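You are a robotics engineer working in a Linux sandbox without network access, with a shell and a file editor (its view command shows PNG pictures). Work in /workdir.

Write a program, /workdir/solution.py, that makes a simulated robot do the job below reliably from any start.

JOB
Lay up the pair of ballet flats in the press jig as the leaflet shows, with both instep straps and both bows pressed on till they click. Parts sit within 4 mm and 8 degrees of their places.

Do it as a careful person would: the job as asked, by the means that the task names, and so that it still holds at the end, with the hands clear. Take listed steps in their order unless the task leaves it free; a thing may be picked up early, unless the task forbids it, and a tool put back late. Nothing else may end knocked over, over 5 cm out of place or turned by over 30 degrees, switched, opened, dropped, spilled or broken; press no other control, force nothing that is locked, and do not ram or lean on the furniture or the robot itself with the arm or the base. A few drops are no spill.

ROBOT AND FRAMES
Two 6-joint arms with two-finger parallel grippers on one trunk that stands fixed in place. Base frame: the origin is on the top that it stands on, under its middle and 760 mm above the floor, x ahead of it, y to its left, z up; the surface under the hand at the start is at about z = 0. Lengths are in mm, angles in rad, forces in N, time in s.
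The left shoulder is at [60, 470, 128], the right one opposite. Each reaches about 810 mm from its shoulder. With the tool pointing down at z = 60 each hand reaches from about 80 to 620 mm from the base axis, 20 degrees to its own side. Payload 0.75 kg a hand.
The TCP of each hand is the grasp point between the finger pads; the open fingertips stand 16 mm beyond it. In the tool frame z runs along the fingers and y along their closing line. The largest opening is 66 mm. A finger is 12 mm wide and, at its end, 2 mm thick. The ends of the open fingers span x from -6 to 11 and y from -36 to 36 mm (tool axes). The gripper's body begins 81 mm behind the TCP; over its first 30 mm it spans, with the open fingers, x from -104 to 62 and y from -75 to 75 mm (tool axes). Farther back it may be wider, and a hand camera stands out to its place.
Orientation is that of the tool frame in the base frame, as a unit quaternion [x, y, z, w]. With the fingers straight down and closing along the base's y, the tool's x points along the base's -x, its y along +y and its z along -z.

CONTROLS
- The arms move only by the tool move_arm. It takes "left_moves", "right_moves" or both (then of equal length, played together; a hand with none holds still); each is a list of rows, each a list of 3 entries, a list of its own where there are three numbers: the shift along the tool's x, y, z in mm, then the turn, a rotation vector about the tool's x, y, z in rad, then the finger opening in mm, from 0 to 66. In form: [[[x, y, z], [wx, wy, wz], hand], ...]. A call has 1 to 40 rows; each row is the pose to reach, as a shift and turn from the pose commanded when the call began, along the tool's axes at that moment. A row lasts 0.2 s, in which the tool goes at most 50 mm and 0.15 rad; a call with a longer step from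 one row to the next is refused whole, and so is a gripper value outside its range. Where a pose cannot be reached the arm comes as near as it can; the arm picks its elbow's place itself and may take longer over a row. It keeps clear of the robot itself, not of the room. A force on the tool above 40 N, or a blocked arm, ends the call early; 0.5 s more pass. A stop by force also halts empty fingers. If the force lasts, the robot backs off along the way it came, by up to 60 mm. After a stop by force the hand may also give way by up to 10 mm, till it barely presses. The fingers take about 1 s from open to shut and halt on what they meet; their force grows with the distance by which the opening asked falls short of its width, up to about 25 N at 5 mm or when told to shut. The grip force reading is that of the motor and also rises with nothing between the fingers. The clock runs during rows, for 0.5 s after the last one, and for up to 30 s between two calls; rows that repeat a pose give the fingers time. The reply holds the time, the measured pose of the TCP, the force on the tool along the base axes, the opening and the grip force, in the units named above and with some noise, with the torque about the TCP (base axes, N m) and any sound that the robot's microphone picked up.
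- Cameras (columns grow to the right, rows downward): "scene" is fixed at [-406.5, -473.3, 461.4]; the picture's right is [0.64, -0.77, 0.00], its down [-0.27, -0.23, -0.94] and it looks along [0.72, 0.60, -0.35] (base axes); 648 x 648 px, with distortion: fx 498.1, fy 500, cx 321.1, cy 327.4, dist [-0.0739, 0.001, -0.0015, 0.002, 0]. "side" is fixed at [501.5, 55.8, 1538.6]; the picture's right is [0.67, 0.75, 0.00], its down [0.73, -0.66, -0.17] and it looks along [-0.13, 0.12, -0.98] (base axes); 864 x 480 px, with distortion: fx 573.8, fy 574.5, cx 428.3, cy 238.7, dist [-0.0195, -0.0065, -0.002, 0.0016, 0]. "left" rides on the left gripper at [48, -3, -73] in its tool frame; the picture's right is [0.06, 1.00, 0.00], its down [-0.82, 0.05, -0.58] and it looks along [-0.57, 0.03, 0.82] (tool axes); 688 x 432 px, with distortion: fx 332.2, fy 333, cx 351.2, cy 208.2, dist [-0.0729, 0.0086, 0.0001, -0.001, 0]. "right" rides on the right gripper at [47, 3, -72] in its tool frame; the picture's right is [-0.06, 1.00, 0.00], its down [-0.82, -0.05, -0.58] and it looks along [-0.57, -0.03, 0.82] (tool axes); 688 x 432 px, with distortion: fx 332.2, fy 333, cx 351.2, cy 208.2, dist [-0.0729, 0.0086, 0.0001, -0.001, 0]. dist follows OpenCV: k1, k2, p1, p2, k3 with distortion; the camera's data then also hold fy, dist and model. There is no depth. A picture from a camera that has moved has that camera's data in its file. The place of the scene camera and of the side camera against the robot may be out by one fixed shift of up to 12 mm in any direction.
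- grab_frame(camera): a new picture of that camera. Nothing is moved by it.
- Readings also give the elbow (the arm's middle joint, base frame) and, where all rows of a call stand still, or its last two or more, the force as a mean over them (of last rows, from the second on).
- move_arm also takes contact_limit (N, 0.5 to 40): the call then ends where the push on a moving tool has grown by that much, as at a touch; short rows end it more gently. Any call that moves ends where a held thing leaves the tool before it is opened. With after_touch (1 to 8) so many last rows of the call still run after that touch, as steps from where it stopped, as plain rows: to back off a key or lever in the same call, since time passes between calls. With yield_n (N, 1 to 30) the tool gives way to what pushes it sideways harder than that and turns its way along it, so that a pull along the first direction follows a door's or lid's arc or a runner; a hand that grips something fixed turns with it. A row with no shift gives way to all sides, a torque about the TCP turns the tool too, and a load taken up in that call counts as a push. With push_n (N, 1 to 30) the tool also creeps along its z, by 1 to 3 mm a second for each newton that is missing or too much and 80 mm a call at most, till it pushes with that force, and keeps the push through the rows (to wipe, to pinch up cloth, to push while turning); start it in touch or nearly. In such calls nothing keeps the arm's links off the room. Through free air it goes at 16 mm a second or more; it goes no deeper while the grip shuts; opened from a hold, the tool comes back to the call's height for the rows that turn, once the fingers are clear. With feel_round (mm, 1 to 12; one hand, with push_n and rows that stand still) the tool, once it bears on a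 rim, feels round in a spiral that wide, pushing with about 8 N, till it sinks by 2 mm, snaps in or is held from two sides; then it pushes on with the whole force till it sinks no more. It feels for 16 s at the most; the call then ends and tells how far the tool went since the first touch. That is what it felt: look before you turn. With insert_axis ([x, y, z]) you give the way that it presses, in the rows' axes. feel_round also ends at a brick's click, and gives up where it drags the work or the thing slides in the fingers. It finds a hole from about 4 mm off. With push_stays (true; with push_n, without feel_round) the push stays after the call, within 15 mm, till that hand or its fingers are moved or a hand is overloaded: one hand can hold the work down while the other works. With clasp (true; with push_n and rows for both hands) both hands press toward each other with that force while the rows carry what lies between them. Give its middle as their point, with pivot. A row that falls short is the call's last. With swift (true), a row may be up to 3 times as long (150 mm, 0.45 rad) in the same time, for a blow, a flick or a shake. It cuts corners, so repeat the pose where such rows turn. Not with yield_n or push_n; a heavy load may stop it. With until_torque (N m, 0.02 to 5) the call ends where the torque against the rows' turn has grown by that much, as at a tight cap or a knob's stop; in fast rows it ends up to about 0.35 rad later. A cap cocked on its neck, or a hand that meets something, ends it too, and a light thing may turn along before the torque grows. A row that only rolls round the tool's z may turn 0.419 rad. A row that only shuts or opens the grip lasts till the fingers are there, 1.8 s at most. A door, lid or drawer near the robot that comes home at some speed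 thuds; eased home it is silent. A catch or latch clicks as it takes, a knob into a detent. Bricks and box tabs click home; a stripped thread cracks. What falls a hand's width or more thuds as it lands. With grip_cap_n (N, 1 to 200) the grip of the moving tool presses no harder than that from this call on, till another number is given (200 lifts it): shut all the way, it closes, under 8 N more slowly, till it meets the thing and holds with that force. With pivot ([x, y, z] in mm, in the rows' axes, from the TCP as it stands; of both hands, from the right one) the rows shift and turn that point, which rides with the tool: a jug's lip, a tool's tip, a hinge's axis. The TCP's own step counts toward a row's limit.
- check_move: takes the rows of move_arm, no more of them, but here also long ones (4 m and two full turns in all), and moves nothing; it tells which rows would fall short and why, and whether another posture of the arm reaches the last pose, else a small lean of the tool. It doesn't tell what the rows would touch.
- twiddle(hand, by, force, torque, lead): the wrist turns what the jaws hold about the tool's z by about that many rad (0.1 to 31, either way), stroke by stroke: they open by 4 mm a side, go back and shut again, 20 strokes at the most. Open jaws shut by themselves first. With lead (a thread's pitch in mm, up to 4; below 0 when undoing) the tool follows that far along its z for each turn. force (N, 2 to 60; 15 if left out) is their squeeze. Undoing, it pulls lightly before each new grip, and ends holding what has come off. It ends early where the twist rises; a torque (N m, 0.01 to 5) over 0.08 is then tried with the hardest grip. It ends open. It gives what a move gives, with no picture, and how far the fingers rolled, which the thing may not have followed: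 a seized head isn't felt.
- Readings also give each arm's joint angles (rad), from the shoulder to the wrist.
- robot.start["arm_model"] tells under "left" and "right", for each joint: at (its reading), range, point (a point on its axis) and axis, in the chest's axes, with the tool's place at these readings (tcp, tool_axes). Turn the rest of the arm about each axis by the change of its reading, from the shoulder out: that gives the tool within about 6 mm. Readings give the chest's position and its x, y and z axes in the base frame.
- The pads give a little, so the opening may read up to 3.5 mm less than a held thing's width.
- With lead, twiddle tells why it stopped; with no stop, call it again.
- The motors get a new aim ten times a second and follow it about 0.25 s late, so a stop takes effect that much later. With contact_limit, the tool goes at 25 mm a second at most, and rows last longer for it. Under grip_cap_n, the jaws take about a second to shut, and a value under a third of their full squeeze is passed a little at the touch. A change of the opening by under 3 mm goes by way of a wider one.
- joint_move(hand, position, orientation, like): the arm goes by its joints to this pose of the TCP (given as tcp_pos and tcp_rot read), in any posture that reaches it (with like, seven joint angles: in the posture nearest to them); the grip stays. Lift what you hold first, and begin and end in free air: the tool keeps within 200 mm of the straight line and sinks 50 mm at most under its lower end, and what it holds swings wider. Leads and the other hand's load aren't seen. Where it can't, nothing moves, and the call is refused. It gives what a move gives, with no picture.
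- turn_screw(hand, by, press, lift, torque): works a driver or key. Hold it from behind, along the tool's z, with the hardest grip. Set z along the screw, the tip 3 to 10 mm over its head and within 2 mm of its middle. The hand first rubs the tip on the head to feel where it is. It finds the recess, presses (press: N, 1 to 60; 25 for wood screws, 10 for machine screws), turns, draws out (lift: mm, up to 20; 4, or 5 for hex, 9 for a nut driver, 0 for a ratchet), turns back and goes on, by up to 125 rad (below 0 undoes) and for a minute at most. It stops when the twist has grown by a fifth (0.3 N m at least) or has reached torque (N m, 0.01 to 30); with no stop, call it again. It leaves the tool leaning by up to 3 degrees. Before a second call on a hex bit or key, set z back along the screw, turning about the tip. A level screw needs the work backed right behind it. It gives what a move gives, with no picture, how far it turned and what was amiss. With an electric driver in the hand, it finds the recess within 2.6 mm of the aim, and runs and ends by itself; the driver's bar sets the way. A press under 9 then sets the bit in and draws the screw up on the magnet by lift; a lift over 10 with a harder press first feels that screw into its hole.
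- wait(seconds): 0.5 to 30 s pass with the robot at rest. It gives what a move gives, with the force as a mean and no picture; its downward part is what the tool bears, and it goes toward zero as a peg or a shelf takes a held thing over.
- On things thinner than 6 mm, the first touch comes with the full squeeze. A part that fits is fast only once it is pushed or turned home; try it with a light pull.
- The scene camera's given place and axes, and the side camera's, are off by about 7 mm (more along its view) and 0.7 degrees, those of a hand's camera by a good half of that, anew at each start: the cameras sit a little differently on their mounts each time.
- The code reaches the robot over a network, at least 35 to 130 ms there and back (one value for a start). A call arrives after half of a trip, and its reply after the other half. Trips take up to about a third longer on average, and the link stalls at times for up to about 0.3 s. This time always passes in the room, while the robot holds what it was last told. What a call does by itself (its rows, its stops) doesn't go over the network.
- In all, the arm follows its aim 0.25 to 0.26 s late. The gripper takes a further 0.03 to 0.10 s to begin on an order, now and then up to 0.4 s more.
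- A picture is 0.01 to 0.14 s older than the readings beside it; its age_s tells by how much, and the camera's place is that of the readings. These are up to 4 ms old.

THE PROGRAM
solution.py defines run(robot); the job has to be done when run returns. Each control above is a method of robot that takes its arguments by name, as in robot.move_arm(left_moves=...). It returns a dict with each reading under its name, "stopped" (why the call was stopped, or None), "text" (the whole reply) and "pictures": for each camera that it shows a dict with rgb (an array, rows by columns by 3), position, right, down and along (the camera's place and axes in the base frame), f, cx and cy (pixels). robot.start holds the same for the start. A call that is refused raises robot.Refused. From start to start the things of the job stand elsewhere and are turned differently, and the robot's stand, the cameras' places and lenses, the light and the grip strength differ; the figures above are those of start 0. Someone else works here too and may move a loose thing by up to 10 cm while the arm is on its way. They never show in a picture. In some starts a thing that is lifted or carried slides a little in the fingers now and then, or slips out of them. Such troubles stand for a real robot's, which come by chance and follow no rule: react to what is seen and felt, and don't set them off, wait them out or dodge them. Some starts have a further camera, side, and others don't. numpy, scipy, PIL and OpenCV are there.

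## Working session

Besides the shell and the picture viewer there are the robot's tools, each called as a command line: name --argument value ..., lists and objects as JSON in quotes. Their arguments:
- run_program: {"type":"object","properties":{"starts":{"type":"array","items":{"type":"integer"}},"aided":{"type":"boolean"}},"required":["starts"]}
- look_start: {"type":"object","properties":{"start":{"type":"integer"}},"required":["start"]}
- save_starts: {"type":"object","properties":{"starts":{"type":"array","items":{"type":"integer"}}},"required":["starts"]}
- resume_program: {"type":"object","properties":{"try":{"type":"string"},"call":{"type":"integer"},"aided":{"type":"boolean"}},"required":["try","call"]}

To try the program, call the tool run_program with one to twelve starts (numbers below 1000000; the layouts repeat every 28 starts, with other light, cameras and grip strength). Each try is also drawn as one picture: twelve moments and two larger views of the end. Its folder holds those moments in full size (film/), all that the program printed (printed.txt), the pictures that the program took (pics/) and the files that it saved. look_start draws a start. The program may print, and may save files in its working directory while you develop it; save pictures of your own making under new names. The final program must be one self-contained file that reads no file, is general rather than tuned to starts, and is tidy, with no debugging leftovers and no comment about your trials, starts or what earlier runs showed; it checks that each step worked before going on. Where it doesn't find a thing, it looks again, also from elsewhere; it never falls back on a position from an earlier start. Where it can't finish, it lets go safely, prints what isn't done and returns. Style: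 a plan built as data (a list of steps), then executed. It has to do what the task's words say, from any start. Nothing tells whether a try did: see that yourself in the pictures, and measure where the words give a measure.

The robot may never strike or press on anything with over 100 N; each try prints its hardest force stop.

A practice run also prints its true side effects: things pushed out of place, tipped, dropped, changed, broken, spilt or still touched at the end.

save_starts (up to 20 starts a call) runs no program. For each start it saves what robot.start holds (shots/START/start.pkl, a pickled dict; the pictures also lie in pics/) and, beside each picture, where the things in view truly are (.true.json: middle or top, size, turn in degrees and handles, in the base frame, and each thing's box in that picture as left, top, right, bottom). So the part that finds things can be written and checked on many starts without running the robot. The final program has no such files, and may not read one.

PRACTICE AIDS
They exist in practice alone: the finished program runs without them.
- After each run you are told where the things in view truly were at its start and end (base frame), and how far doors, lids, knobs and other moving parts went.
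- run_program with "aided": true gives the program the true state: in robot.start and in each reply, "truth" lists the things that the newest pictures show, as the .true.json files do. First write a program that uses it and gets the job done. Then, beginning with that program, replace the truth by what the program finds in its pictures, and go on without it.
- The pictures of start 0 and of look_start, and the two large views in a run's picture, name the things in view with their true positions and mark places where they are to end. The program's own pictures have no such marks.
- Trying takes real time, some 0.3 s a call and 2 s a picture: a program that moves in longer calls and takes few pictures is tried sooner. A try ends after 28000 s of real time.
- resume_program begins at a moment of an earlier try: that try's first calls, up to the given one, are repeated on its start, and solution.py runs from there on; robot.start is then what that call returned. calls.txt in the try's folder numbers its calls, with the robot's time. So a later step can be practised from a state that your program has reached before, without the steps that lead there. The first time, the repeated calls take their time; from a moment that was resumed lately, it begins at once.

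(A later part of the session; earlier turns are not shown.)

```bash
cd /workdir && ls && wc -l src/* && cat mk.py
```

```text
_all.py
a.txt
a1.txt
a2.txt
an1.py
an2.py
ba
ba.py
ba_out.pkl
bench.py
bv.py
cal.py
cal2.py
cal27.pkl
cal3.py
collect.py
devlib.py
devwrap.py
dv.py
e.py
ed.py
exp1.py
exp2.py
exp_common.py
f1.py
f2.py
fing.py
fit1.pkl
fit2.pkl
fitdev.py
kin0.py
lagd.py
lg.sh
lib.py
mk.py
moves.pkl
old
ortho.py
ov.py
p.prof
parts_new.py
parts_t.py
pics
plot.py
pm.py
pr.py
raw.py
rect.py
ref.npz
rp.py
runs
sheet.py
shots
sm.py
solution.py
src
start0
stats.pkl
t.py
t1.py
t10.py
t11.py
t12.py
t13.py
t14.py
t15.py
t16.py
t17.py
t18.py
t19.py
t2.py
t20.py
t21.py
t22.py
t23.py
t24.py
t25.py
t26.py
t27.py
t28.py
t3.py
t4.py
t5.py
t6.py
t7.py
t8.py
t9.py
tr.py
v
x1.py
x2.py
x3.py
    84 src/a_geom.py
    29 src/b_colours.py
    96 src/c_mesh.py
   152 src/c_parts.py
    63 src/d_kinematics.py
   274 src/e_picture.py
   189 src/f_world.py
   131 src/g_sight.py
   280 src/h_finding.py
    96 src/i_room.py
   217 src/j_arm.py
   177 src/k_grips.py
   442 src/l_worker.py
    34 src/z_plan.py
  2264 total
# mk.py final | mk.py STEPS [RESUME] [extra file / settings]
import sys,glob,os
src=''.join(open(f).read() for f in sorted(glob.glob('/workdir/src/*.py')))
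if sys.argv[1]=='final': open('/workdir/solution.py','w').write(src)
else:
    res=eval(sys.argv[2]) if len(sys.argv)>2 else None
    extra=''.join((open(a).read() if os.path.exists(a) else a)+'\n' for a in sys.argv[3:])
    open('/workdir/solution.py','w').write(src+f'\nSTEPS={int(sys.argv[1])}\nRESUME={res!r}\n'+open('/workdir/devwrap.py').read()+'\n'+extra)
```

```bash
cd /workdir && cat src/a_geom.py src/b_colours.py src/c_mesh.py src/c_parts.py src/d_kinematics.py
```

```text
import collections
import contextlib
import functools
import itertools
import re

import cv2
import numpy as np
from scipy.interpolate import CubicSpline
from scipy.ndimage import gaussian_filter1d, maximum_filter1d
from scipy.spatial import Delaunay
from scipy.spatial.transform import Rotation


# ---------------------------------------------------------------- poses (4 x 4, mm)

def pose(position=(0, 0, 0), rotation=None):
    T = np.eye(4)
    T[:3, 3] = position
    if rotation is not None:
        T[:3, :3] = rotation
    return T


def rot_y(a):
    c, s = np.cos(a), np.sin(a)
    return np.array([[c, 0, s], [0, 1, 0], [-s, 0, c]])


def rot_z(a):
    c, s = np.cos(a), np.sin(a)
    return np.array([[c, -s, 0], [s, c, 0], [0, 0, 1]])


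def flat(x, y, z=0.0, yaw=0.0):
    return pose((x, y, z), rot_z(yaw))


def inv(T):
    return pose(-T[:3, :3].T @ T[:3, 3], T[:3, :3].T)


def carry(T, points):
    return np.asarray(points, float) @ T[:3, :3].T + T[:3, 3]


def step_pose(step):
    """The pose that a shift and a rotation vector stand for."""
    return pose(step[:3], cv2.Rodrigues(np.array(step[3:6], float))[0])


def pose_step(T):
    return np.r_[T[:3, 3], Rotation.from_matrix(T[:3, :3]).as_rotvec()]


def skew(v):
    return np.array([[0, -v[2], v[1]], [v[2], 0, -v[0]], [-v[1], v[0], 0]])


def adjoint(T):
    """Rewrites a small step in the frame T as a step in T's parent frame."""
    R = T[:3, :3]
    return np.block([[R, skew(T[:3, 3]) @ R], [np.zeros((3, 3)), R]])


def heading(T):
    return np.arctan2(T[1, 0], T[0, 0])


def lean(T):
    return np.arccos(np.clip(T[2, 2], -1, 1))


def gap(A, B):
    """How far apart two poses lie in plan."""
    return np.linalg.norm(A[:2, 3] - B[:2, 3])


def wrap(a):
    return (a + np.pi) % (2 * np.pi) - np.pi


def unit(v):
    return v / np.maximum(np.linalg.norm(v, axis=-1, keepdims=True), 1e-9)


# ---------------------------------------------------------------- materials

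# Red and blue against green with their spread, and the brightness against the bench with its spread; all logarithms.
MATERIALS = {
    "bench": (0.00, 0.00, 0.10, 0.00, 0.40),
    "plate": (-0.01, 0.05, 0.10, -0.20, 0.30),
    "rubber": (-0.06, 0.08, 0.10, -0.60, 0.20),
    "finger": (0.02, 0.04, 0.12, -1.60, 0.40),
    "paper": (0.03, 0.01, 0.10, 0.15, 0.30),
    "print": (0.02, 0.02, 0.14, -0.30, 0.30),
    "heel": (0.38, -0.27, 0.11, -0.90, 0.35),
    "sole": (0.20, -0.31, 0.09, -0.20, 0.40),
    "pocket": (0.21, -0.32, 0.11, -0.55, 0.40),
    "wood": (0.22, -0.30, 0.09, -0.30, 0.40),
    "steel": (-0.03, 0.05, 0.13, -0.50, 0.25),
    "cushion": (-0.45, -0.22, 0.12, -0.25, 0.40),
    "insole": (0.075, -0.10, 0.07, 0.12, 0.30),
    "window": (0.22, -0.29, 0.16, -0.50, 0.40),
    "gel": (-0.73, 0.41, 0.18, -0.30, 0.40),
    "pink": (0.74, 0.20, 0.16, -0.55, 0.55),
    "lining": (0.21, -0.12, 0.16, -0.80, 0.40),
    "piping": (0.16, 0.03, 0.14, 0.15, 0.30),
    "gold": (0.26, -0.80, 0.22, -0.65, 0.60),
    "ribbon": (0.02, 0.01, 0.08, 0.15, 0.15),
}
MATERIAL_NUMBER = {name: number for number, name in enumerate(MATERIALS)}
MATERIAL_TABLE = np.array(list(MATERIALS.values()))


# ---------------------------------------------------------------- meshes

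class Mesh:
    """Triangles of one material (and another on their backs), with the edges between them."""

    def __init__(self, points, faces, material, back=None, marks=True):
        self.points, self.faces = np.asarray(points, float), np.asarray(faces)
        self.material, self.back, self.marks = material, back or material, marks
        shared = {}
        for index, (a, b, c) in enumerate(self.faces):
            for i, j, third in ((a, b, c), (b, c, a), (c, a, b)):
                shared.setdefault((min(i, j), max(i, j)), []).append((index, third))
        self.edges = np.array(list(shared))
        self.edge_faces = np.array([[s[0][0], s[-1][0]] for s in shared.values()])
        self.edge_third = np.array([s[0][1] for s in shared.values()])


def ring(outline, z):
    return np.c_[outline, np.broadcast_to(z, len(outline))]


def loft(rings, material, caps=(True, True), closed=True, **options):
    """The surface through a row of rings that run anticlockwise, from the bottom up."""
    n, points, faces = len(rings[0]), list(np.vstack(rings)), []
    for k in range(len(rings) - 1):
        for i in range(n if closed else n - 1):
            a, b = k * n + i, k * n + (i + 1) % n
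            faces += [(a, b, b + n), (a, b + n, a + n)]
    for wanted, k, order in zip(caps, (0, len(rings) - 1), (-1, 1)):
        if wanted:
            points.append(rings[k].mean(0))
            faces += [(k * n + i, k * n + (i + 1) % n, len(points) - 1)[::order] for i in range(n)]
    return Mesh(points, faces, material, **options)


def grown(outline, by):
    along = unit(unit(np.roll(outline, -1, 0) - outline) + unit(outline - np.roll(outline, 1, 0)))
    return outline + by * np.c_[along[:, 1], -along[:, 0]]


def outset(outline, steps):
    """Rings that follow an outline, each by so much farther out and at its height."""
    return [ring(grown(outline, by), z) for by, z in steps]


def slab(outline, bottom, top, material, bevel=0.0, **options):
    return loft(outset(outline, [(0, bottom), (0, top - bevel)] + [(-bevel, top)] * bool(bevel)), material, **options)


def patch(outline, z, material):
    """A flat patch that stands for the shaded mouth of a pocket or hole."""
    return loft([ring(outline, z + 0.05)], material, caps=(False, True))


def pierced(outline, z, holes, material):
    """A flat face with holes in it."""
    holes = [np.linspace(hole, np.roll(hole, -1, 0), 3, endpoint=False, axis=1).reshape(-1, 2) for hole in holes]
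    points = np.vstack([outline] + holes)
    faces = Delaunay(points).simplices
    within = [[cv2.pointPolygonTest(np.float32(shape), centre, False) > 0 for centre in points[faces].mean(1).tolist()]
              for shape in [outline] + holes]
    return Mesh(ring(points, z), faces[np.sum(within, 0) == 1], material, marks=False)


def rounded(length, width, radius, x=0.0, y=0.0, steps=3):
    corners = []
    for k, (sx, sy) in enumerate(((1, 1), (-1, 1), (-1, -1), (1, -1))):
        a = (k + np.linspace(0, 1, steps)) * np.pi / 2
        corners.append(np.c_[x + sx * (length / 2 - radius) + radius * np.cos(a),
                             y + sy * (width / 2 - radius) + radius * np.sin(a)])
    return np.vstack(corners)


def circle(radius, x=0.0, y=0.0, steps=12):
    a = np.arange(steps) * 2 * np.pi / steps
    return np.c_[x + radius * np.cos(a), y + radius * np.sin(a)]


def d_shape(length, width, radius, x=0.0, y=0.0):
    """A heel's outline: square in front, half round behind."""
    a = np.linspace(np.pi / 2, 3 * np.pi / 2, 17)
    back = np.c_[x - length / 2 + width / 2 * (1 + np.cos(a)), y + width / 2 * np.sin(a)]
    box = rounded(length, width, radius, x, y, 4)
    return np.vstack([box[:4], back, box[-4:]])


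def smooth(knots, between=3):
    knots = np.asarray(knots, float)
    curve = CubicSpline(np.arange(len(knots) + 1), np.vstack([knots, knots[:1]]), bc_type="periodic")
    return curve(np.arange(len(knots) * between) / between)


def mirrored(mesh):
    return Mesh(mesh.points * [1, -1, 1], mesh.faces[:, ::-1], mesh.material, mesh.back, mesh.marks)


# ---------------------------------------------------------------- the things of the job
# Each in its own frame: x towards the toe, y to the left, z up from its underside; handed ones for the left foot.

LAST = [(94.7, -7.4), (93.5, 2.5), (85.0, 14.1), (70.7, 23.3), (55.4, 28.7), (38.3, 31.3), (19.8, 29.9), (-5.5, 25.5),
        (-39.5, 22.9), (-69.2, 22.2), (-88.4, 15.9), (-94.9, 0.0), (-88.4, -15.8), (-68.7, -21.8), (-39.7, -20.4),
        (-15.9, -19.8), (5.8, -23.4), (25.6, -29.1), (45.3, -32.1), (63.5, -29.7), (79.1, -24.6), (90.7, -16.1)]
UPPER_BULGE = [(94.4, -7.4, 21.0), (92.4, 2.0, 21.9), (83.6, 12.5, 23.4), (69.4, 20.7, 24.7), (54.6, 25.6, 25.8),
               (38.0, 28.7, 26.3), (20.1, 27.4, 25.4), (-4.9, 23.3, 24.1), (-39.9, 21.4, 24.5), (-69.8, 21.6, 26.7),
               (-86.2, 17.4, 28.2), (-95.4, 0.0, 28.5), (-86.4, -17.3, 28.0), (-69.9, -21.5, 26.0), (-40.0, -20.2, 23.3),
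               (-14.9, -20.1, 22.3), (5.2, -23.7, 22.6), (25.2, -29.0, 23.1), (46.1, -31.7, 23.0), (63.4, -29.2, 22.5),
               (79.1, -24.3, 21.7), (90.7, -15.9, 20.9)]
TOPLINE = [(38.6, -1.0, 28.6), (37.7, 3.9, 28.5), (34.2, 10.0, 28.0), (27.9, 14.9, 27.4), (20.2, 17.7, 27.2),
           (10.0, 19.6, 27.6), (-4.0, 20.0, 28.9), (-19.9, 19.3, 30.8), (-44.8, 18.9, 34.6), (-70.7, 18.8, 40.0),
           (-86.7, 15.3, 43.0), (-95.0, -0.2, 44.0), (-86.6, -15.1, 43.2), (-70.9, -19.1, 39.5), (-45.2, -18.2, 34.2),
           (-25.2, -17.1, 31.2), (-8.1, -17.8, 29.5), (5.8, -18.7, 29.5), (17.8, -18.8, 28.8), (27.6, -16.3, 28.7),
           (34.0, -11.8, 28.5), (37.9, -5.8, 28.5)]
LEAFLET_LEAN = 0.53
LEAFLET_SHOES = [(-128, 48), (-108, 78), (-118, 68), (-94, 37), (-74, 68), (-84, 57), (85, 73), (116, 73), (44, 160), (69, 152)]
INSOLE_ON_TRAY = np.array([-5.0, -37.0])
NEST = np.array([-3.4, 52.0])
PLATE_TOP, RIM_TOP, PAD_TOP, TRAY_TOP, PEDESTAL_TOP = 9.9, 14.7, 17.2, 5.1, 15.0
POCKET_FLOOR, SOLE_FLOOR, SOLE_TOP, INSOLE_TOP, LEDGE_TOP, STUD_TOP = 3.0, 6.4, 13.3, 2.4, 18.7, 31.5
HEEL_X, SHANK_X, CUSHION_X, GEL_X = -73.4, -18.9, 41.2, -67.5
LEDGES, STUD = (-11.9, 1.6), (51.1, -2.3)


def jig_meshes():
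    meshes = [slab(rounded(226.5, 198.0, 1, -1.9, steps=2), 0, PLATE_TOP, "plate", 0.4)]
    for y in (NEST[1], -NEST[1]):
        inner = d_shape(51.6, 47.8, 4.1, HEEL_X, y)
        rim = outset(inner, ((4.3, PLATE_TOP), (4.2, RIM_TOP), (1.3, RIM_TOP), (0, PLATE_TOP)))
        meshes += [slab(rounded(123.6, 55.1, 1.5, 25.4, y, 2), PLATE_TOP, PAD_TOP, "rubber", 0.4),
                   loft(rim, "rubber", caps=(False, False))]
    return meshes


def tray_meshes():
    pedestals = ((19, 16, -75.5, 43), (28, 22, -13.5, 43), (36, 8, 59, 43), (8, 32, -55, -37), (8, 32, 42, -37))
    return [slab(rounded(189.6, 134.6, 0.5, steps=2), 0, TRAY_TOP, "wood")] + [
        slab(rounded(length, width, 0.2, x, y, 2), TRAY_TOP, PEDESTAL_TOP - 0.2, "wood", marks=False)
        for length, width, x, y in pedestals]


def sole_meshes():
    last, inside = smooth(LAST), 0.3
    wall = outset(last, ((3.3, 0), (3.3, 2), (3.6, SOLE_TOP - 1), (2.9, SOLE_TOP), (2.4, SOLE_TOP), (inside, SOLE_FLOOR)))
    pockets = [circle(3.7, -78.9, steps=8), circle(3.7, -60.9, steps=8), rounded(55.9, 13.5, 1.4, SHANK_X, -0.2, 2),
               rounded(44.1, 36.0, 3.7, CUSHION_X, -0.4)]
    return [loft(wall, "sole", caps=(True, False)), pierced(grown(last, inside), SOLE_FLOOR, pockets, "sole")] + [
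        loft(outset(outline, ((-0.2, POCKET_FLOOR), (0, SOLE_FLOOR))), "pocket", caps=(True, False)) for outline in pockets]


def insole_meshes():
    return [slab(smooth(LAST), 0, INSOLE_TOP, "insole"), patch(rounded(30.8, 24.8, 4.4, GEL_X), INSOLE_TOP, "window")]


def upper_meshes():
    last, bulge, top = smooth(LAST), smooth(UPPER_BULGE), smooth(TOPLINE)
    foot, hem = outset(last, ((-0.2, 0), (-2.0, 0)))
    skin = [(1 - s) ** 2 * foot + 2 * s * (1 - s) * bulge + s * s * top for s in np.linspace(0, 1, 6)]
    tube = [(0.9 * np.cos(a), top[:, 2] + 1.5 * np.sin(a)) for a in np.linspace(-0.5, 1.5, 7) * np.pi]
    pin = outset(circle(2.0, *STUD), ((0, STUD_TOP), (0, STUD_TOP + 2.1), (-1, STUD_TOP + 3.2)))
    return [loft(skin, "pink", caps=(False, False), back="lining"), loft([hem, foot], "lining", caps=(False, False)),
            loft(outset(top[:, :2], tube), "piping", caps=(False, False)), loft(pin, "gold"),
            slab(circle(5.4, *STUD, 16), 28.9, STUD_TOP, "gold", 0.4)] + [
        slab(rounded(13.5, 7, 0.5, LEDGES[0], LEDGES[1] + y * 24.9, 2), 15.6, LEDGE_TOP, "gold", 0.2) for y in (1, -1)]


def strap_meshes():
    half = np.array([(27.2, 0), (27.3, 5.0), (27.4, 10.4), (26.8, 14.6), (24.9, 18.9), (21.8, 22.5), (17.3, 25.6), (12.1, 27.9),
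                     (6.1, 29.2)])
    outer = np.vstack([half, [(0, 29.7)], half[::-1] * [-1, 1]])
    inner = outer + 2.5 * unit(np.gradient(outer, axis=0))[:, ::-1] * [-1, 1]
    x = 5.9
    cuts = np.array([[[x, *i], [x, *o], [-x, *o], [-x, *i]] for o, i in zip(outer, inner)])
    return [loft(cuts, "pink", closed=False), loft(cuts[:, [3, 0]], "insole", (False, False), closed=False, marks=False)]


def bow_meshes():
    half = np.array([(3.0, 5.1), (8.8, 15.1), (7.8, 17.8)])
    plan = np.vstack([half, [(0, 18.8)], half[::-1] * [-1, 1]])
    wing = loft(outset(plan, ((-1.1, 0), (0, 1.3), (0, 7.0), (-1.9, 9.2))), "ribbon")
    knot = outset(circle(5.3, steps=16), ((-0.5, 0), (0, 1), (0, 7.6), (-1.0, 8.9), (-1.9, 9.8)))
    return [wing, mirrored(wing), loft(knot, "gold")]


def on_leaflet(points):
    """Points of the sheet, given to the right of its middle and up from its foot, in the easel's frame."""
    right, up = np.asarray(points, float).T
    return np.c_[up * np.sin(LEAFLET_LEAN), -right, up * np.cos(LEAFLET_LEAN)]


def leaflet_meshes():
    def sheet(corners, material, forward):
        return Mesh(on_leaflet(corners) - [forward, 0, 0], [(0, 1, 2), (0, 2, 3)], material)

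    return [sheet([(-210, 6), (210, 6), (210, 303), (-210, 303)], "paper", 0),
            sheet([(70.5, 18), (130.5, 18), (130.5, 86), (70.5, 86)], "print", 0.1),
            sheet([(-150, 41), (-87, 19), (-52, 73), (-115, 93)], "print", 0.1)]


BUILDERS = {
    "jig": jig_meshes,
    "leaflet": leaflet_meshes,
    "tray": tray_meshes,
    "heel": lambda: [slab(d_shape(49.9, 46.0, 3.3), 0, 7.4, "heel", 0.3)],
    "sole": sole_meshes,
    "shank": lambda: [slab(rounded(54.0, 11.4, 0.5, steps=2), 0, 1.2, "steel")],
    "cushion": lambda: [slab(rounded(41.5, 33.7, 3.6, steps=4), 0, 3.8, "cushion", 0.6)],
    "insole": insole_meshes,
    "gel": lambda: [slab(rounded(29.0, 23.1, 5.0, steps=4), 0, 5.6, "gel", 0.8)],
    "upper": upper_meshes,
    "strap": strap_meshes,
    "bow": bow_meshes,
}
HANDED = ("sole", "insole", "upper")
SAME_TURNED_ROUND = ("shank", "cushion", "gel", "strap", "bow")
# Turns (degrees about x and y) that bring a part onto the other faces on which it may lie after a fall; and the turns
# that are tried when it is sought, which include leaning and leave out what looks the same.
ON_SIDE, ON_END, UPSIDE_DOWN = ((90, 0), (-90, 0)), ((0, 90), (0, -90)), (0, 180)
FACES = {"sole": (*ON_SIDE, UPSIDE_DOWN), "insole": (UPSIDE_DOWN,), "upper": (*ON_SIDE, UPSIDE_DOWN),
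         "strap": (*ON_END, UPSIDE_DOWN), "bow": (*ON_END, UPSIDE_DOWN)}
SOUGHT = {kind: ((33, 0), (-33, 0), (62, 0), (-62, 0), *FACES[kind]) for kind in HANDED}
SOUGHT.update(strap=(ON_END[0], UPSIDE_DOWN), bow=(ON_END[0],), heel=((48, 0), (-48, 0), (0, 48), (0, -48)))
SOUGHT.update(dict.fromkeys(("shank", "cushion", "gel"), ((50, 0), (0, 50))))


def resting(points, turn):
    """The pose that gives these points such a turn, and then sets them on the ground over the origin."""
    R = Rotation.from_rotvec([*turn, 0], degrees=True).as_matrix()
    turned = points @ R.T
    return pose(-np.r_[(turned.min(0) + turned.max(0))[:2] / 2, turned[:, 2].min()], R)


def lie_of(kind, side, topple):
    """A part's own frame within the level frame that it is given when it has toppled."""
    return resting(points_of(kind, side), topple) if topple else np.eye(4)


@functools.lru_cache(None)
def meshes_of(kind, side=1, topple=()):
    if topple:
        T = lie_of(kind, side, topple)
        return [Mesh(carry(T, mesh.points), mesh.faces, mesh.material, mesh.back, mesh.marks) for mesh in meshes_of(kind, side)]
    return BUILDERS[kind]() if side > 0 else [mirrored(mesh) for mesh in meshes_of(kind)]


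@functools.lru_cache(None)
def points_of(kind, side=1, topple=()):
    return np.vstack([mesh.points for mesh in meshes_of(kind, side, topple)])


# ---------------------------------------------------------------- the arms' geometry

HANDS = ("left", "right")
SIDE = {"left": 1, "right": -1}
UPPER_ARM = np.array([59.55, 0.0, 300.0])
FOREARM, WRIST_TO_TCP = 300.0, 199.75
JOINT_LOW = np.array([-3.0, -1.75, 0.42, -2.9, 0.3, -2.98])
JOINT_HIGH = np.array([3.0, 1.17, 3.0, 2.9, 2.17, 2.98])
TOOL_DOWN = np.diag([-1.0, 1.0, -1.0])


def shoulder(hand):
    return np.array([60.0, 470.0 * SIDE[hand], 128.0])


def linkage(hand, q):
    """The tool's pose, and a point on each joint's axis with that axis."""
    sign = -SIDE[hand]
    waist = rot_z(sign * q[0])
    upper = waist @ rot_y(q[1])
    fore = upper @ rot_y(q[2])
    rolled = fore @ rot_z(sign * q[3])
    bent = rolled @ rot_y(q[4])
    base = shoulder(hand)
    elbow = base + upper @ UPPER_ARM
    wrist = elbow + fore[:, 2] * FOREARM
    axes = np.array([sign * waist[:, 2], waist[:, 1], waist[:, 1], sign * fore[:, 2], rolled[:, 1], sign * bent[:, 2]])
    tool = pose(wrist + bent[:, 2] * WRIST_TO_TCP, bent @ rot_z(sign * q[5]))
    return tool, np.array([base, base, elbow, wrist, wrist, wrist]), axes


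def forward(hand, q):
    return linkage(hand, q)[0]


def jacobian(hand, q):
    """The tool's step, in its own frame, for a turn of each joint."""
    tool, points, axes = linkage(hand, q)
    R = tool[:3, :3]
    return np.vstack([(np.cross(axes, tool[:3, 3] - points) @ R).T, (axes @ R).T])


def inverse(hand, T):
    """The joint angles, elbow up, for a pose of the tool; None where it lies too far."""
    sign = -SIDE[hand]
    wrist = T[:3, 3] - T[:3, 2] * WRIST_TO_TCP - shoulder(hand)
    bearing, out = np.arctan2(wrist[1], wrist[0]), np.hypot(wrist[0], wrist[1])
    length, crank = np.linalg.norm(UPPER_ARM), np.arctan2(UPPER_ARM[0], UPPER_ARM[2])
    cosine = (wrist @ wrist - length ** 2 - FOREARM ** 2) / (2 * length * FOREARM)
    if abs(cosine) > 1:
        return None
    bend = np.arccos(cosine)
    lift = np.arctan2(out, wrist[2]) - np.arctan2(FOREARM * np.sin(bend), length + FOREARM * cosine) - crank
    M = (rot_z(bearing) @ rot_y(lift + bend + crank)).T @ T[:3, :3]
    return np.array([sign * bearing, lift, bend + crank, sign * np.arctan2(M[1, 2], M[0, 2]),
                     np.arccos(np.clip(M[2, 2], -1, 1)), sign * np.arctan2(M[2, 1], -M[2, 0])])


def joint_room(q):
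    """The least angle by which the joints stay inside their ranges."""
    return -1.0 if q is None else min((q - JOINT_LOW).min(), (JOINT_HIGH - q).min())
```

```bash
cd /workdir && cat src/e_picture.py src/f_world.py
```

```text
# ---------------------------------------------------------------- pictures and their edges

# The outline of the finger on the tool's +y side as its camera sees it, with the gripper shut, and what it hides.
FINGER_OUTLINE = np.array([(-25.9, 6.65, -50), (-2.04, -0.13, 15.23), (7.99, 0.17, 16.18), (16.46, 22.22, -29)])
FINGER_COVER = (np.vstack([(-29.6, 7.7, -60), FINGER_OUTLINE[1:], (-26, 60, -50)]),
                np.array([(24.7, 5, -45.3), (24.7, 120, -45.3), (-26, 120, -56), (-26, 6, -56)]))


def finger_points(points, opening):
    points = points + [0, opening / 2, 0]
    return points, points * [1, -1, 1]


def given_pose(data):
    axes = Rotation.from_matrix(np.array([data["right"], data["down"], data["along"]]).T)
    return pose(data["position"], axes.as_matrix())


class Picture:
    """A hand camera's picture, balanced so that the bench is a plain grey."""

    def __init__(self, data, cast=None):
        self.matrix = np.array([[data["f"], 0, data["cx"]], [0, data.get("fy", data["f"]), data["cy"]], [0, 0, 1]])
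        self.dist = np.array(data.get("dist", np.zeros(5)), float)
        self.focal = data["f"]
        self.size = np.array(data["rgb"].shape[1::-1])
        self.bench = self.bench_colour(data["rgb"])
        cast = self.bench if cast is None else cast
        self.rgb = np.asarray(data["rgb"], np.float32) * np.float32(cast.mean() / cast)
        self.clear = np.ones(self.rgb.shape[:2], np.uint8)

    @staticmethod
    def bench_colour(rgb):
        pixels = rgb[:rgb.shape[0] * 2 // 3:4, ::4].reshape(-1, 3).astype(float)
        plain = (np.abs(tint(pixels)) < 0.22).all(1) & (pixels.min(1) > 70) & (pixels.max(1) < 250)
        return np.median(pixels[plain], 0) if plain.sum() > 50 else np.full(3, 150.0)

    def hide_fingers(self, mount, opening):
        for corners in FINGER_COVER:
            border = np.linspace(corners, np.roll(corners, -1, 0), 12, axis=1).reshape(-1, 3)
            for points in finger_points(border, opening):
                cv2.fillPoly(self.clear, [self.pixels(carry(inv(mount), points)).round().astype(np.int32)], 0)
        self.clear = cv2.erode(self.clear, np.ones((7, 7)), borderValue=0)

    def pixels(self, points):
        """Where points, given in the camera's frame, show."""
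        depth = np.maximum(points[..., 2], 1e-3)
        x, y = np.clip(points[..., 0] / depth, -1.6, 1.6), np.clip(points[..., 1] / depth, -1.6, 1.6)
        k1, k2, p1, p2, k3 = self.dist.tolist()
        (fx, _, cx), (_, fy, cy), _ = self.matrix.tolist()
        r2 = x * x + y * y
        radial = 1 + r2 * (k1 + r2 * (k2 + r2 * k3)) + 2 * (p1 * y + p2 * x)
        return np.stack([(x * radial + p2 * r2) * fx + cx, (y * radial + p1 * r2) * fy + cy], -1)

    def rays(self, pixels):
        xy = cv2.undistortPoints(np.asarray(pixels, float).reshape(-1, 1, 2), self.matrix, self.dist)[:, 0]
        return np.c_[xy, np.ones(len(xy))]

    def sample(self, layer, points, method=cv2.INTER_NEAREST):
        """The values of a layer of the picture at these points; 0 outside of it."""
        shape = points.shape[:-1]
        if not points.size:
            return np.zeros(shape + layer.shape[2:], layer.dtype)
        uv = self.pixels(points).astype(np.float32).reshape(shape[0], -1, 2)
        return cv2.remap(layer, uv, None, method).reshape(shape + layer.shape[2:])

    def shows(self, points):
        return self.sample(self.clear, points) > 0

    def colours(self, points):
        return self.sample(self.rgb, points, cv2.INTER_LINEAR)

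    def layer(self, material):
        """From 0 to 1: how much each pixel looks like the material."""
        number, rgb = MATERIAL_NUMBER[material], cv2.blur(self.rgb, (2, 2))
        levels = np.linspace(-1.5, 1.5, 301)
        table = np.float32(likeness(np.stack(np.meshgrid(levels, levels), -1), number, 0.45))
        alike = cv2.remap(table, (tint(rgb) + 1.5) * 100, None, cv2.INTER_NEAREST)
        brightness, slack = MATERIALS[material][3:]
        off = (np.log((rgb[..., 0] + rgb[..., 1] + rgb[..., 2] + 24) / float(self.bench.sum() + 24)) - brightness) / slack
        return np.minimum(1.6 * alike * np.exp(-0.125 * (off * off) ** 2), 1) * self.clear


def tint(rgb):
    """Red and blue against green, as logarithms: nearly the same in light and shade."""
    return np.log((rgb[..., ::2] + 8) / (rgb[..., 1:2] + 8))


def likeness(tints, materials, slack=1.0):
    """From 0 to 1: how well tints fit the materials with these numbers."""
    centre, spread = MATERIAL_TABLE[materials, :2], slack * MATERIAL_TABLE[materials, 2:3]
    hue = unit(centre)
    off = tints - centre
    along = (off * hue).sum(-1, keepdims=True)
    looser = spread + 0.3 * slack * np.linalg.norm(centre, axis=-1, keepdims=True)
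    return np.exp(-0.5 * ((((off - along * hue) / spread) ** 2).sum(-1) + ((along / looser) ** 2)[..., 0]))


def cast_rays(pieces, rays):
    """The depth and the material that each ray meets first among meshes, each given with its points in view."""
    depth, material = np.full(len(rays), np.inf), np.full(len(rays), MATERIAL_NUMBER["bench"])
    for mesh, points in pieces:
        xy = points[:, :2] / np.maximum(points[:, 2:], 1e-3)
        near = np.flatnonzero(((rays[:, :2] >= xy.min(0)) & (rays[:, :2] <= xy.max(0))).all(1))
        if not len(near):
            continue
        a, b, c = points[mesh.faces].transpose(1, 0, 2)
        sides = np.stack([np.cross(a, b), np.cross(b, c), np.cross(c, a)])
        volume = (sides[0] * c).sum(1)
        shares = np.float32(rays[near]) @ np.float32(sides * np.sign(volume)[:, None]).transpose(0, 2, 1)
        ray, face = np.nonzero(shares.min(0) > 0)
        reach = np.abs(volume[face]) / shares[:, ray, face].sum(0)
        order = np.argsort(-reach)
        order = order[reach[order] < depth[near[ray[order]]]]
        depth[near[ray[order]]] = reach[order]
        material[near[ray[order]]] = np.where(volume[face[order]] < 0, MATERIAL_NUMBER[mesh.material], MATERIAL_NUMBER[mesh.back])
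    return depth, material


def pieces_of(meshes, T):
    return [(mesh, carry(T, mesh.points)) for mesh in meshes]


class Marks:
    """Points on a thing's outlines, in its own frame, with the materials inside and outside of each."""

    def __init__(self, points, tangents, inner, outer):
        self.points, self.tangents, self.inner, self.outer = points, tangents, inner, outer

    @classmethod
    def in_sight(cls, picture, meshes, T, others, most=260):
        """The marks of meshes at the pose T in the camera's frame that neither they nor the other pieces hide."""
        own, rows = pieces_of(meshes, T), []
        for mesh, points in (piece for piece in own if piece[0].marks):
            a, b, c = points[mesh.faces].transpose(1, 0, 2)
            facing = ((np.cross(a, b) * c).sum(1) < 0)[mesh.edge_faces]
            outline = (facing[:, 0] != facing[:, 1]) | (mesh.edge_faces[:, 0] == mesh.edge_faces[:, 1])
            edges = outline & (points[mesh.edges][..., 2] > 10).all(1)
            rows.append(points[np.c_[mesh.edges, mesh.edge_third][edges]])
        start, end, third = np.vstack(rows).transpose(1, 0, 2)
        lengths = np.linalg.norm(end / end[:, 2:] - start / start[:, 2:], axis=1) * picture.focal
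        total = np.r_[0, np.cumsum(np.minimum(lengths, 600))]
        stations = np.arange(1.0, total[-1], np.clip(total[-1] / most, 2.5, 8))
        k = np.searchsorted(total, stations, side="right") - 1
        points = start[k] + ((stations - total[k]) / np.diff(total)[k])[:, None] * (end - start)[k]
        shown = picture.shows(points)
        points, k = points[shown], k[shown]
        tangents = unit(end - start)[k]
        tangents *= np.where((np.cross(points, tangents) * third[k]).sum(1) > 0, -1, 1)[:, None]
        rays, normals = rays_and_normals(points, tangents)
        depth, material = cast_rays(own + others, np.vstack([rays + normals * k / picture.focal for k in (-0.05, -1.5, 1.5)]))
        depth, material = depth.reshape(3, -1), material.reshape(3, -1)
        keep = (depth[0] > points[:, 2] - 2.0) & (material[1] != material[2])
        keep &= np.isin(material[1], [MATERIAL_NUMBER[mesh.material] for mesh in meshes])
        keep &= (material[2] != MATERIAL_NUMBER["lining"]) | (material[1] != MATERIAL_NUMBER["pink"])
        return cls(carry(inv(T), points[keep]), tangents[keep] @ T[:3, :3], material[1, keep], material[2, keep])

    @classmethod
    def of_fingers(cls, opening):
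        shares = (np.linspace(0.1, 0.97, 30), np.linspace(0.15, 0.85, 8), np.linspace(0.03, 0.75, 24))
        sides = np.diff(FINGER_OUTLINE, axis=0)
        points = np.vstack([corner + share[:, None] * side for corner, side, share in zip(FINGER_OUTLINE, sides, shares)])
        tangents = np.repeat(unit(sides), [len(share) for share in shares], axis=0)
        count = 2 * len(points)
        return cls(np.vstack(finger_points(points, opening)), np.vstack([-tangents, tangents * [1, -1, 1]]),
                   np.full(count, MATERIAL_NUMBER["finger"]), np.full(count, MATERIAL_NUMBER["bench"]))

    def slopes(self, picture, T):
        """By how many pixels each mark moves outwards for a step of the thing in its own frame."""
        points = carry(T, self.points)
        _, normals = rays_and_normals(points, self.tangents @ T[:3, :3].T)
        pull = np.c_[normals[:, :2], -(normals * points).sum(1) / points[:, 2]] * picture.focal / points[:, 2:] @ T[:3, :3]
        return np.c_[pull, np.cross(self.points, pull)]

    def strengths(self, picture, T, reach):
        """How much each pixel across the marks looks like their edge, and where exactly such an edge would lie."""
        rays, normals = rays_and_normals(carry(T, self.points), self.tangents @ T[:3, :3].T)
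        along = np.c_[-normals[:, 1], normals[:, 0], normals[:, 2]] / picture.focal
        line = rays[:, None] + normals[:, None] * np.arange(-reach - 3, reach + 4)[None, :, None] / picture.focal
        profile = sum(picture.colours(line + along[:, None] * k) for k in (-1.2, 0, 1.2)) / 3
        slope = (profile[:, 2:] - profile[:, :-2]) / 2
        size, tints = np.linalg.norm(slope, axis=2), tint(profile)
        own, distinct = likeness(tints, self.inner[:, None]), 1 - likeness(MATERIAL_TABLE[self.outer, :2], self.inner)[:, None]
        fit = (0.15 + own[:, 1:-5]) * (0.5 + likeness(tints[:, 5:-1], self.outer[:, None])) / 1.72
        fit *= 1 - 0.85 * distinct ** 2 * own[:, 6:]
        brighter = (MATERIAL_TABLE[self.outer, 3] - MATERIAL_TABLE[self.inner, 3])[:, None]
        fit *= np.where((np.abs(brighter) > 0.33) & (slope[:, 2:-2].sum(2) * brighter < 0), 0.15 + 0.7 * distinct ** 4, 1.0)
        low, middle, high = size[:, 1:-3], size[:, 2:-2], size[:, 3:-1]
        fit *= (middle >= low) & (middle > high) & (middle > 2.5) & picture.shows(line[:, 3:-3])
        offsets = np.arange(-reach, reach + 1) + 0.5 * (low - high) / np.minimum(low - 2 * middle + high, -1e-6)
        return np.minimum(fit * middle / (middle + 12) / 0.35, 1.5), offsets

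    def edges(self, picture, T, reach):
        """For each mark how many pixels outwards its likeliest edge lies, and a weight from 0 to 1."""
        strength, offsets = self.strengths(picture, T, reach)
        best = (strength * np.exp(-0.5 * (np.arange(-reach, reach + 1) / (0.8 * reach)) ** 2)).argmax(1)
        index = np.arange(len(best))
        weight = np.minimum(strength[index, best], 1)
        return np.where(weight > 0, offsets[index, best], 0), weight


def rays_and_normals(points, tangents):
    return points / points[:, 2:], np.c_[unit(np.cross(points, tangents)[:, :2]), np.zeros(len(points))]


def settle_on_edges(slopes, offsets, weights, prior, before, softness):
    """The step that lays marks on their edges, given the step already taken from a prior; and the marks' weights."""
    step = np.zeros(6)
    for _ in range(4):
        robust = weights / (1 + ((offsets - slopes @ step) / softness) ** 2) ** 2
        step = np.linalg.solve(slopes.T @ (slopes * robust[:, None]) + prior, slopes.T @ (robust * offsets) - prior @ before)
        softness = max(0.8 * softness, 1.0)
    return step, robust


def fit_mount(views, mount):
    """Where the camera truly sits in the tool's frame, from pictures of the fingers at several openings."""
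    T, first = inv(mount), mount
    prior = np.diag(np.repeat([5.0, 0.012], 3) ** -2.0) * 0.2
    for reach in (40, 25, 12, 6, 3, 3):
        parts = [(marks.slopes(picture, T), *marks.edges(picture, T, reach)) for picture, marks in views]
        slopes, offsets, weights = (np.concatenate(part) for part in zip(*parts))
        step, _ = settle_on_edges(slopes, offsets, weights, prior, pose_step(first @ T), reach)
        T = T @ step_pose(step)
    return inv(T)


class Fit:
    """A thing's pose in a picture, found by its edges near an expected pose that has the given covariance."""

    def __init__(self, picture, meshes, expected, covariance, others, dice):
        self.pose, self.quality, self.count = expected, 0.0, 0
        prior = np.linalg.inv(covariance)
        marks = Marks.in_sight(picture, meshes, expected, others)
        if len(marks.points) < 12:
            return
        slopes = marks.slopes(picture, expected)
        doubt = np.sqrt(np.percentile(((slopes @ covariance) * slopes).sum(1), 90))
        if doubt > 1.0:
            self.pose = expected @ step_pose(self.search(picture, marks, slopes, covariance, doubt, dice))
        for reach, anew in ((4, doubt > 1.0), (3, doubt > 4.0), (2, False)):
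            if anew:
                marks = Marks.in_sight(picture, meshes, self.pose, others)
                if len(marks.points) < 12:
                    return
            slopes, (offsets, weights) = marks.slopes(picture, self.pose), marks.edges(picture, self.pose, reach)
            step, robust = settle_on_edges(slopes, offsets, weights, prior, pose_step(inv(expected) @ self.pose), 0.6 * reach)
            self.pose = self.pose @ step_pose(step)
        left = offsets - slopes @ step
        self.marks, self.count = marks, len(left)
        slack = np.hypot(0.85, 0.18 * picture.focal / carry(self.pose, marks.points)[:, 2])
        self.quality = np.mean(np.minimum(weights / 0.4, 1) * np.exp(-0.5 * (left / slack) ** 2))
        self.information = slopes.T @ (slopes * robust[:, None])
        self.pull = slopes.T @ (robust * left)

    def search(self, picture, marks, slopes, covariance, doubt, dice):
        """The best of many steps, drawn ever closer round the best ones so far."""
        reach = int(min(3 * doubt + 3, 60))
        strength = np.float32(marks.strengths(picture, self.pose, reach)[0])
        every = max(len(slopes) // 120, 1)
        strength, scaled = strength[::every], slopes[::every] @ np.linalg.cholesky(covariance)
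        rows, best, blur = np.arange(len(scaled)), np.zeros((1, 6)), max(doubt / 3, 1.0)
        for turn in range(4 + int(np.log2(blur) * 2)):
            layer = gaussian_filter1d(maximum_filter1d(strength, 2 * int(blur / 2) + 1, axis=1), blur, axis=1, mode="constant")
            layer /= np.percentile(layer.max(1), 75) + 1e-6
            shape = np.linalg.inv(np.eye(6) + (turn > 0) * scaled.T @ scaled / len(scaled) / blur ** 2 / 2)
            tries = best[dice.integers(len(best), size=900)] + dice.normal(size=(900, 6)) @ np.linalg.cholesky(shape).T
            tries[:len(best)] = best
            place = np.clip(np.rint(tries @ scaled.T).astype(int) + reach, 0, 2 * reach)
            score = layer[rows, place].mean(1) - 0.004 * (tries ** 2).sum(1)
            best, blur = tries[np.argsort(-score)[:max(40 >> turn, 6)]], max(0.65 * blur, 0.8)
        return np.linalg.cholesky(covariance) @ best[0]


# ---------------------------------------------------------------- what is known of the arms and the things

def spread(across, up, tilt, turn):
    return np.array([across, across, up, tilt, tilt, turn])


SLID, SEATED, SHIFTED = spread(2.5, 1.5, 0.04, 0.04), spread(0.8, 0.4, 0.01, 0.015), spread(7, 1, 0.02, 0.15)
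SWUNG = np.array([6, 2, 5, 0.04, 0.15, 0.06])
# An arm's errors: its joints' zeros, its stand, its flange, and a part that wanders with the posture.
ARM_SPREAD = np.r_[0.04, 0.015, 0.015, 0.045, 0.04, 0.05, spread(6, 6, 0.006, 0.006), spread(0.6, 0.6, 0.004, 0.004),
                   spread(0.4, 0.4, 0.002, 0.002)]
ARM_SLOT = {hand: slice(24 * k, 24 * k + 24) for k, hand in enumerate(HANDS)}


class Thing:
    """A rigid thing with its pose: in the base frame, or in the tool's frame of the hand that holds it."""

    def __init__(self, kind, side, T, topple=()):
        self.kind, self.side, self.pose, self.topple = kind, side, T, topple
        self.holder, self.finder, self.quality = None, None, 0.0
        self.covered, self.handled, self.relayed, self.failed_grips = False, False, False, []

    @property
    def meshes(self):
        return meshes_of(self.kind, self.side, self.topple)

    @property
    def points(self):
        return points_of(self.kind, self.side, self.topple)

    @property
    def size(self):
        return np.ptp(self.points, axis=0)

    @property
    def middle(self):
        return carry(self.pose, (0, 0, self.size[2] / 2))

    def on_nearest_face(self):
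        """The same thing in the same pose, but counted as lying on the face that is nearest to being its lowest."""
        own = self.pose @ lie_of(self.kind, self.side, self.topple)
        return min((Thing(self.kind, self.side, own @ inv(lie_of(self.kind, self.side, topple)), topple)
                    for topple in ((), *FACES.get(self.kind, ()))), key=lambda thing: lean(thing.pose))


class World:
    """One Kalman filter over the errors of both arms and the poses of all things."""

    def __init__(self):
        self.errors = {hand: np.zeros(24) for hand in HANDS}
        self.mounts, self.postures, self.things, self.lost = {}, {}, [], {}
        self.clicked, self.popped = False, False
        self.covariance = np.diag(np.tile(ARM_SPREAD, 2) ** 2)

    @contextlib.contextmanager
    def supposing(self):
        """What is added or taken in within this block is undone after it."""
        things, covariance = list(self.things), self.covariance.copy()
        errors, poses = {hand: self.errors[hand].copy() for hand in HANDS}, [thing.pose for thing in things]
        postures = dict(self.postures)
        yield
        self.things, self.covariance, self.errors, self.postures = things, covariance, errors, postures
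        for thing, T in zip(things, poses):
            thing.pose = T

    def all_of(self, kind):
        return [thing for thing in self.things if thing.kind == kind]

    def start_anew(self, hand):
        """Forgets the things that only this arm knows, and keeps its errors as a good guess only."""
        for thing in [thing for thing in self.things if thing.finder == hand]:
            self.forget(thing)
        slot = ARM_SLOT[hand]
        self.covariance[slot, slot] = 2 * self.covariance[slot, slot] + 0.01 * np.diag(ARM_SPREAD ** 2)

    def stand_and_flange(self, hand):
        errors, at = self.errors[hand], pose(shoulder(hand))
        return at @ step_pose(errors[6:12]) @ inv(at), step_pose(errors[12:18] + errors[18:])

    def tool(self, hand, q):
        """Where the tool truly is at these joint readings."""
        stand, flange = self.stand_and_flange(hand)
        return stand @ forward(hand, q + self.errors[hand][:6]) @ flange

    def joints(self, hand, T):
        """The joint readings at which the tool truly is at T; None where there are none."""
        stand, flange = self.stand_and_flange(hand)
        q = inverse(hand, inv(stand) @ T @ inv(flange))
        return None if q is None else q - self.errors[hand][:6]

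    def slot(self, thing):
        first = 48 + 6 * self.things.index(thing)
        return slice(first, first + 6)

    def add(self, hand, q, thing, doubt):
        """Adds a thing that this hand's camera has shown, so that its place in plan is as unsure as the hand's."""
        self.things.append(thing)
        self.covariance = np.pad(self.covariance, (0, 6))
        slopes = adjoint(inv(thing.pose) @ self.tool(hand, q)) @ self.tool_slopes(hand, q)
        slopes[2:5] = 0
        self.change_frame(thing, thing.pose, slopes, None)
        self.loosen(thing, doubt)

    def forget(self, thing):
        slot = self.slot(thing)
        self.covariance = np.delete(np.delete(self.covariance, slot, 0), slot, 1)
        self.things.remove(thing)

    def lose(self, thing, around):
        """Drops a thing from the map, to be searched for round this place."""
        self.lost[thing.kind] = around
        self.forget(thing)

    def loosen(self, thing, doubt):
        self.covariance[self.slot(thing), self.slot(thing)] += np.diag(doubt ** 2)

    def wander(self, hand, q):
        """In a new posture, part of what the last pictures told about the tool's place no longer holds."""
        keep, self.postures[hand] = np.exp(-1.5 * np.linalg.norm(q - self.postures.get(hand, q))), q
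        slot = slice(ARM_SLOT[hand].stop - 6, ARM_SLOT[hand].stop)
        self.errors[hand][18:] *= keep
        self.covariance[slot] *= keep
        self.covariance[:, slot] *= keep
        self.covariance[slot, slot] += np.diag(ARM_SPREAD[18:] ** 2 * (1 - keep ** 2))

    def tool_slopes(self, hand, q):
        slopes = np.zeros((6, len(self.covariance)))
        slopes[:, ARM_SLOT[hand]] = np.hstack([jacobian(hand, q + self.errors[hand][:6]),
                                               adjoint(inv(self.tool(hand, q)) @ pose(shoulder(hand))), np.eye(6), np.eye(6)])
        return slopes

    def in_tool(self, hand, q, thing):
        """A thing's pose in the tool's frame, and how its step there hangs on the filter's state."""
        T = thing.pose if thing.holder else inv(self.tool(hand, q)) @ thing.pose
        slopes = np.zeros((6, len(self.covariance))) if thing.holder else -adjoint(inv(T)) @ self.tool_slopes(hand, q)
        slopes[:, self.slot(thing)] += np.eye(6)
        return T, slopes

    def change_frame(self, thing, T, slopes, holder):
        change = np.eye(len(self.covariance))
        change[self.slot(thing)] = slopes
        self.covariance = change @ self.covariance @ change.T
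        thing.pose, thing.holder = T, holder

    def take(self, hand, q, thing):
        self.change_frame(thing, *self.in_tool(hand, q, thing), hand)

    def leave(self, hand, q, thing):
        slopes = adjoint(inv(thing.pose)) @ self.tool_slopes(hand, q)
        slopes[:, self.slot(thing)] += np.eye(6)
        self.change_frame(thing, self.tool(hand, q) @ thing.pose, slopes, None)

    def seat(self, thing, base, place, doubt):
        """Puts a thing at this place in the frame of another."""
        slopes = np.zeros((6, len(self.covariance)))
        slopes[:, self.slot(base)] = adjoint(inv(place))
        self.change_frame(thing, base.pose @ place, slopes, None)
        self.loosen(thing, doubt)

    def update(self, slopes, information, pull):
        """Takes in a measurement of slopes @ state, given as its information matrix and that times its innovation."""
        linked = self.covariance @ slopes.T
        gain = linked @ np.linalg.inv(np.eye(len(pull)) + information @ slopes @ linked)
        state = gain @ pull
        self.covariance -= gain @ information @ linked.T
        self.covariance = (self.covariance + self.covariance.T) / 2
        for hand in HANDS:
            self.errors[hand] += state[ARM_SLOT[hand]]
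        for thing, step in zip(self.things, state[48:].reshape(-1, 6)):
            thing.pose = thing.pose @ step_pose(step)

    def pin(self, thing, T, doubt):
        """Takes in that a thing's pose is T."""
        slopes = np.zeros((6, len(self.covariance)))
        slopes[:, self.slot(thing)] = np.eye(6)
        self.update(slopes, np.diag(doubt ** -2.0), pose_step(inv(thing.pose) @ T) / doubt ** 2)

    def tie(self, thing, base, place, doubt):
        """Takes in that a thing lies at this place in the frame of another, unless that is too great a surprise."""
        now = inv(base.pose) @ thing.pose
        slopes = np.zeros((6, len(self.covariance)))
        slopes[:, self.slot(thing)], slopes[:, self.slot(base)] = np.eye(6), -adjoint(inv(now))
        step = pose_step(inv(now) @ place)
        if step @ np.linalg.solve(slopes @ self.covariance @ slopes.T + np.diag(doubt ** 2), step) > 40:
            return False
        self.update(slopes, np.diag(doubt ** -2.0), step / doubt ** 2)
        return True
```

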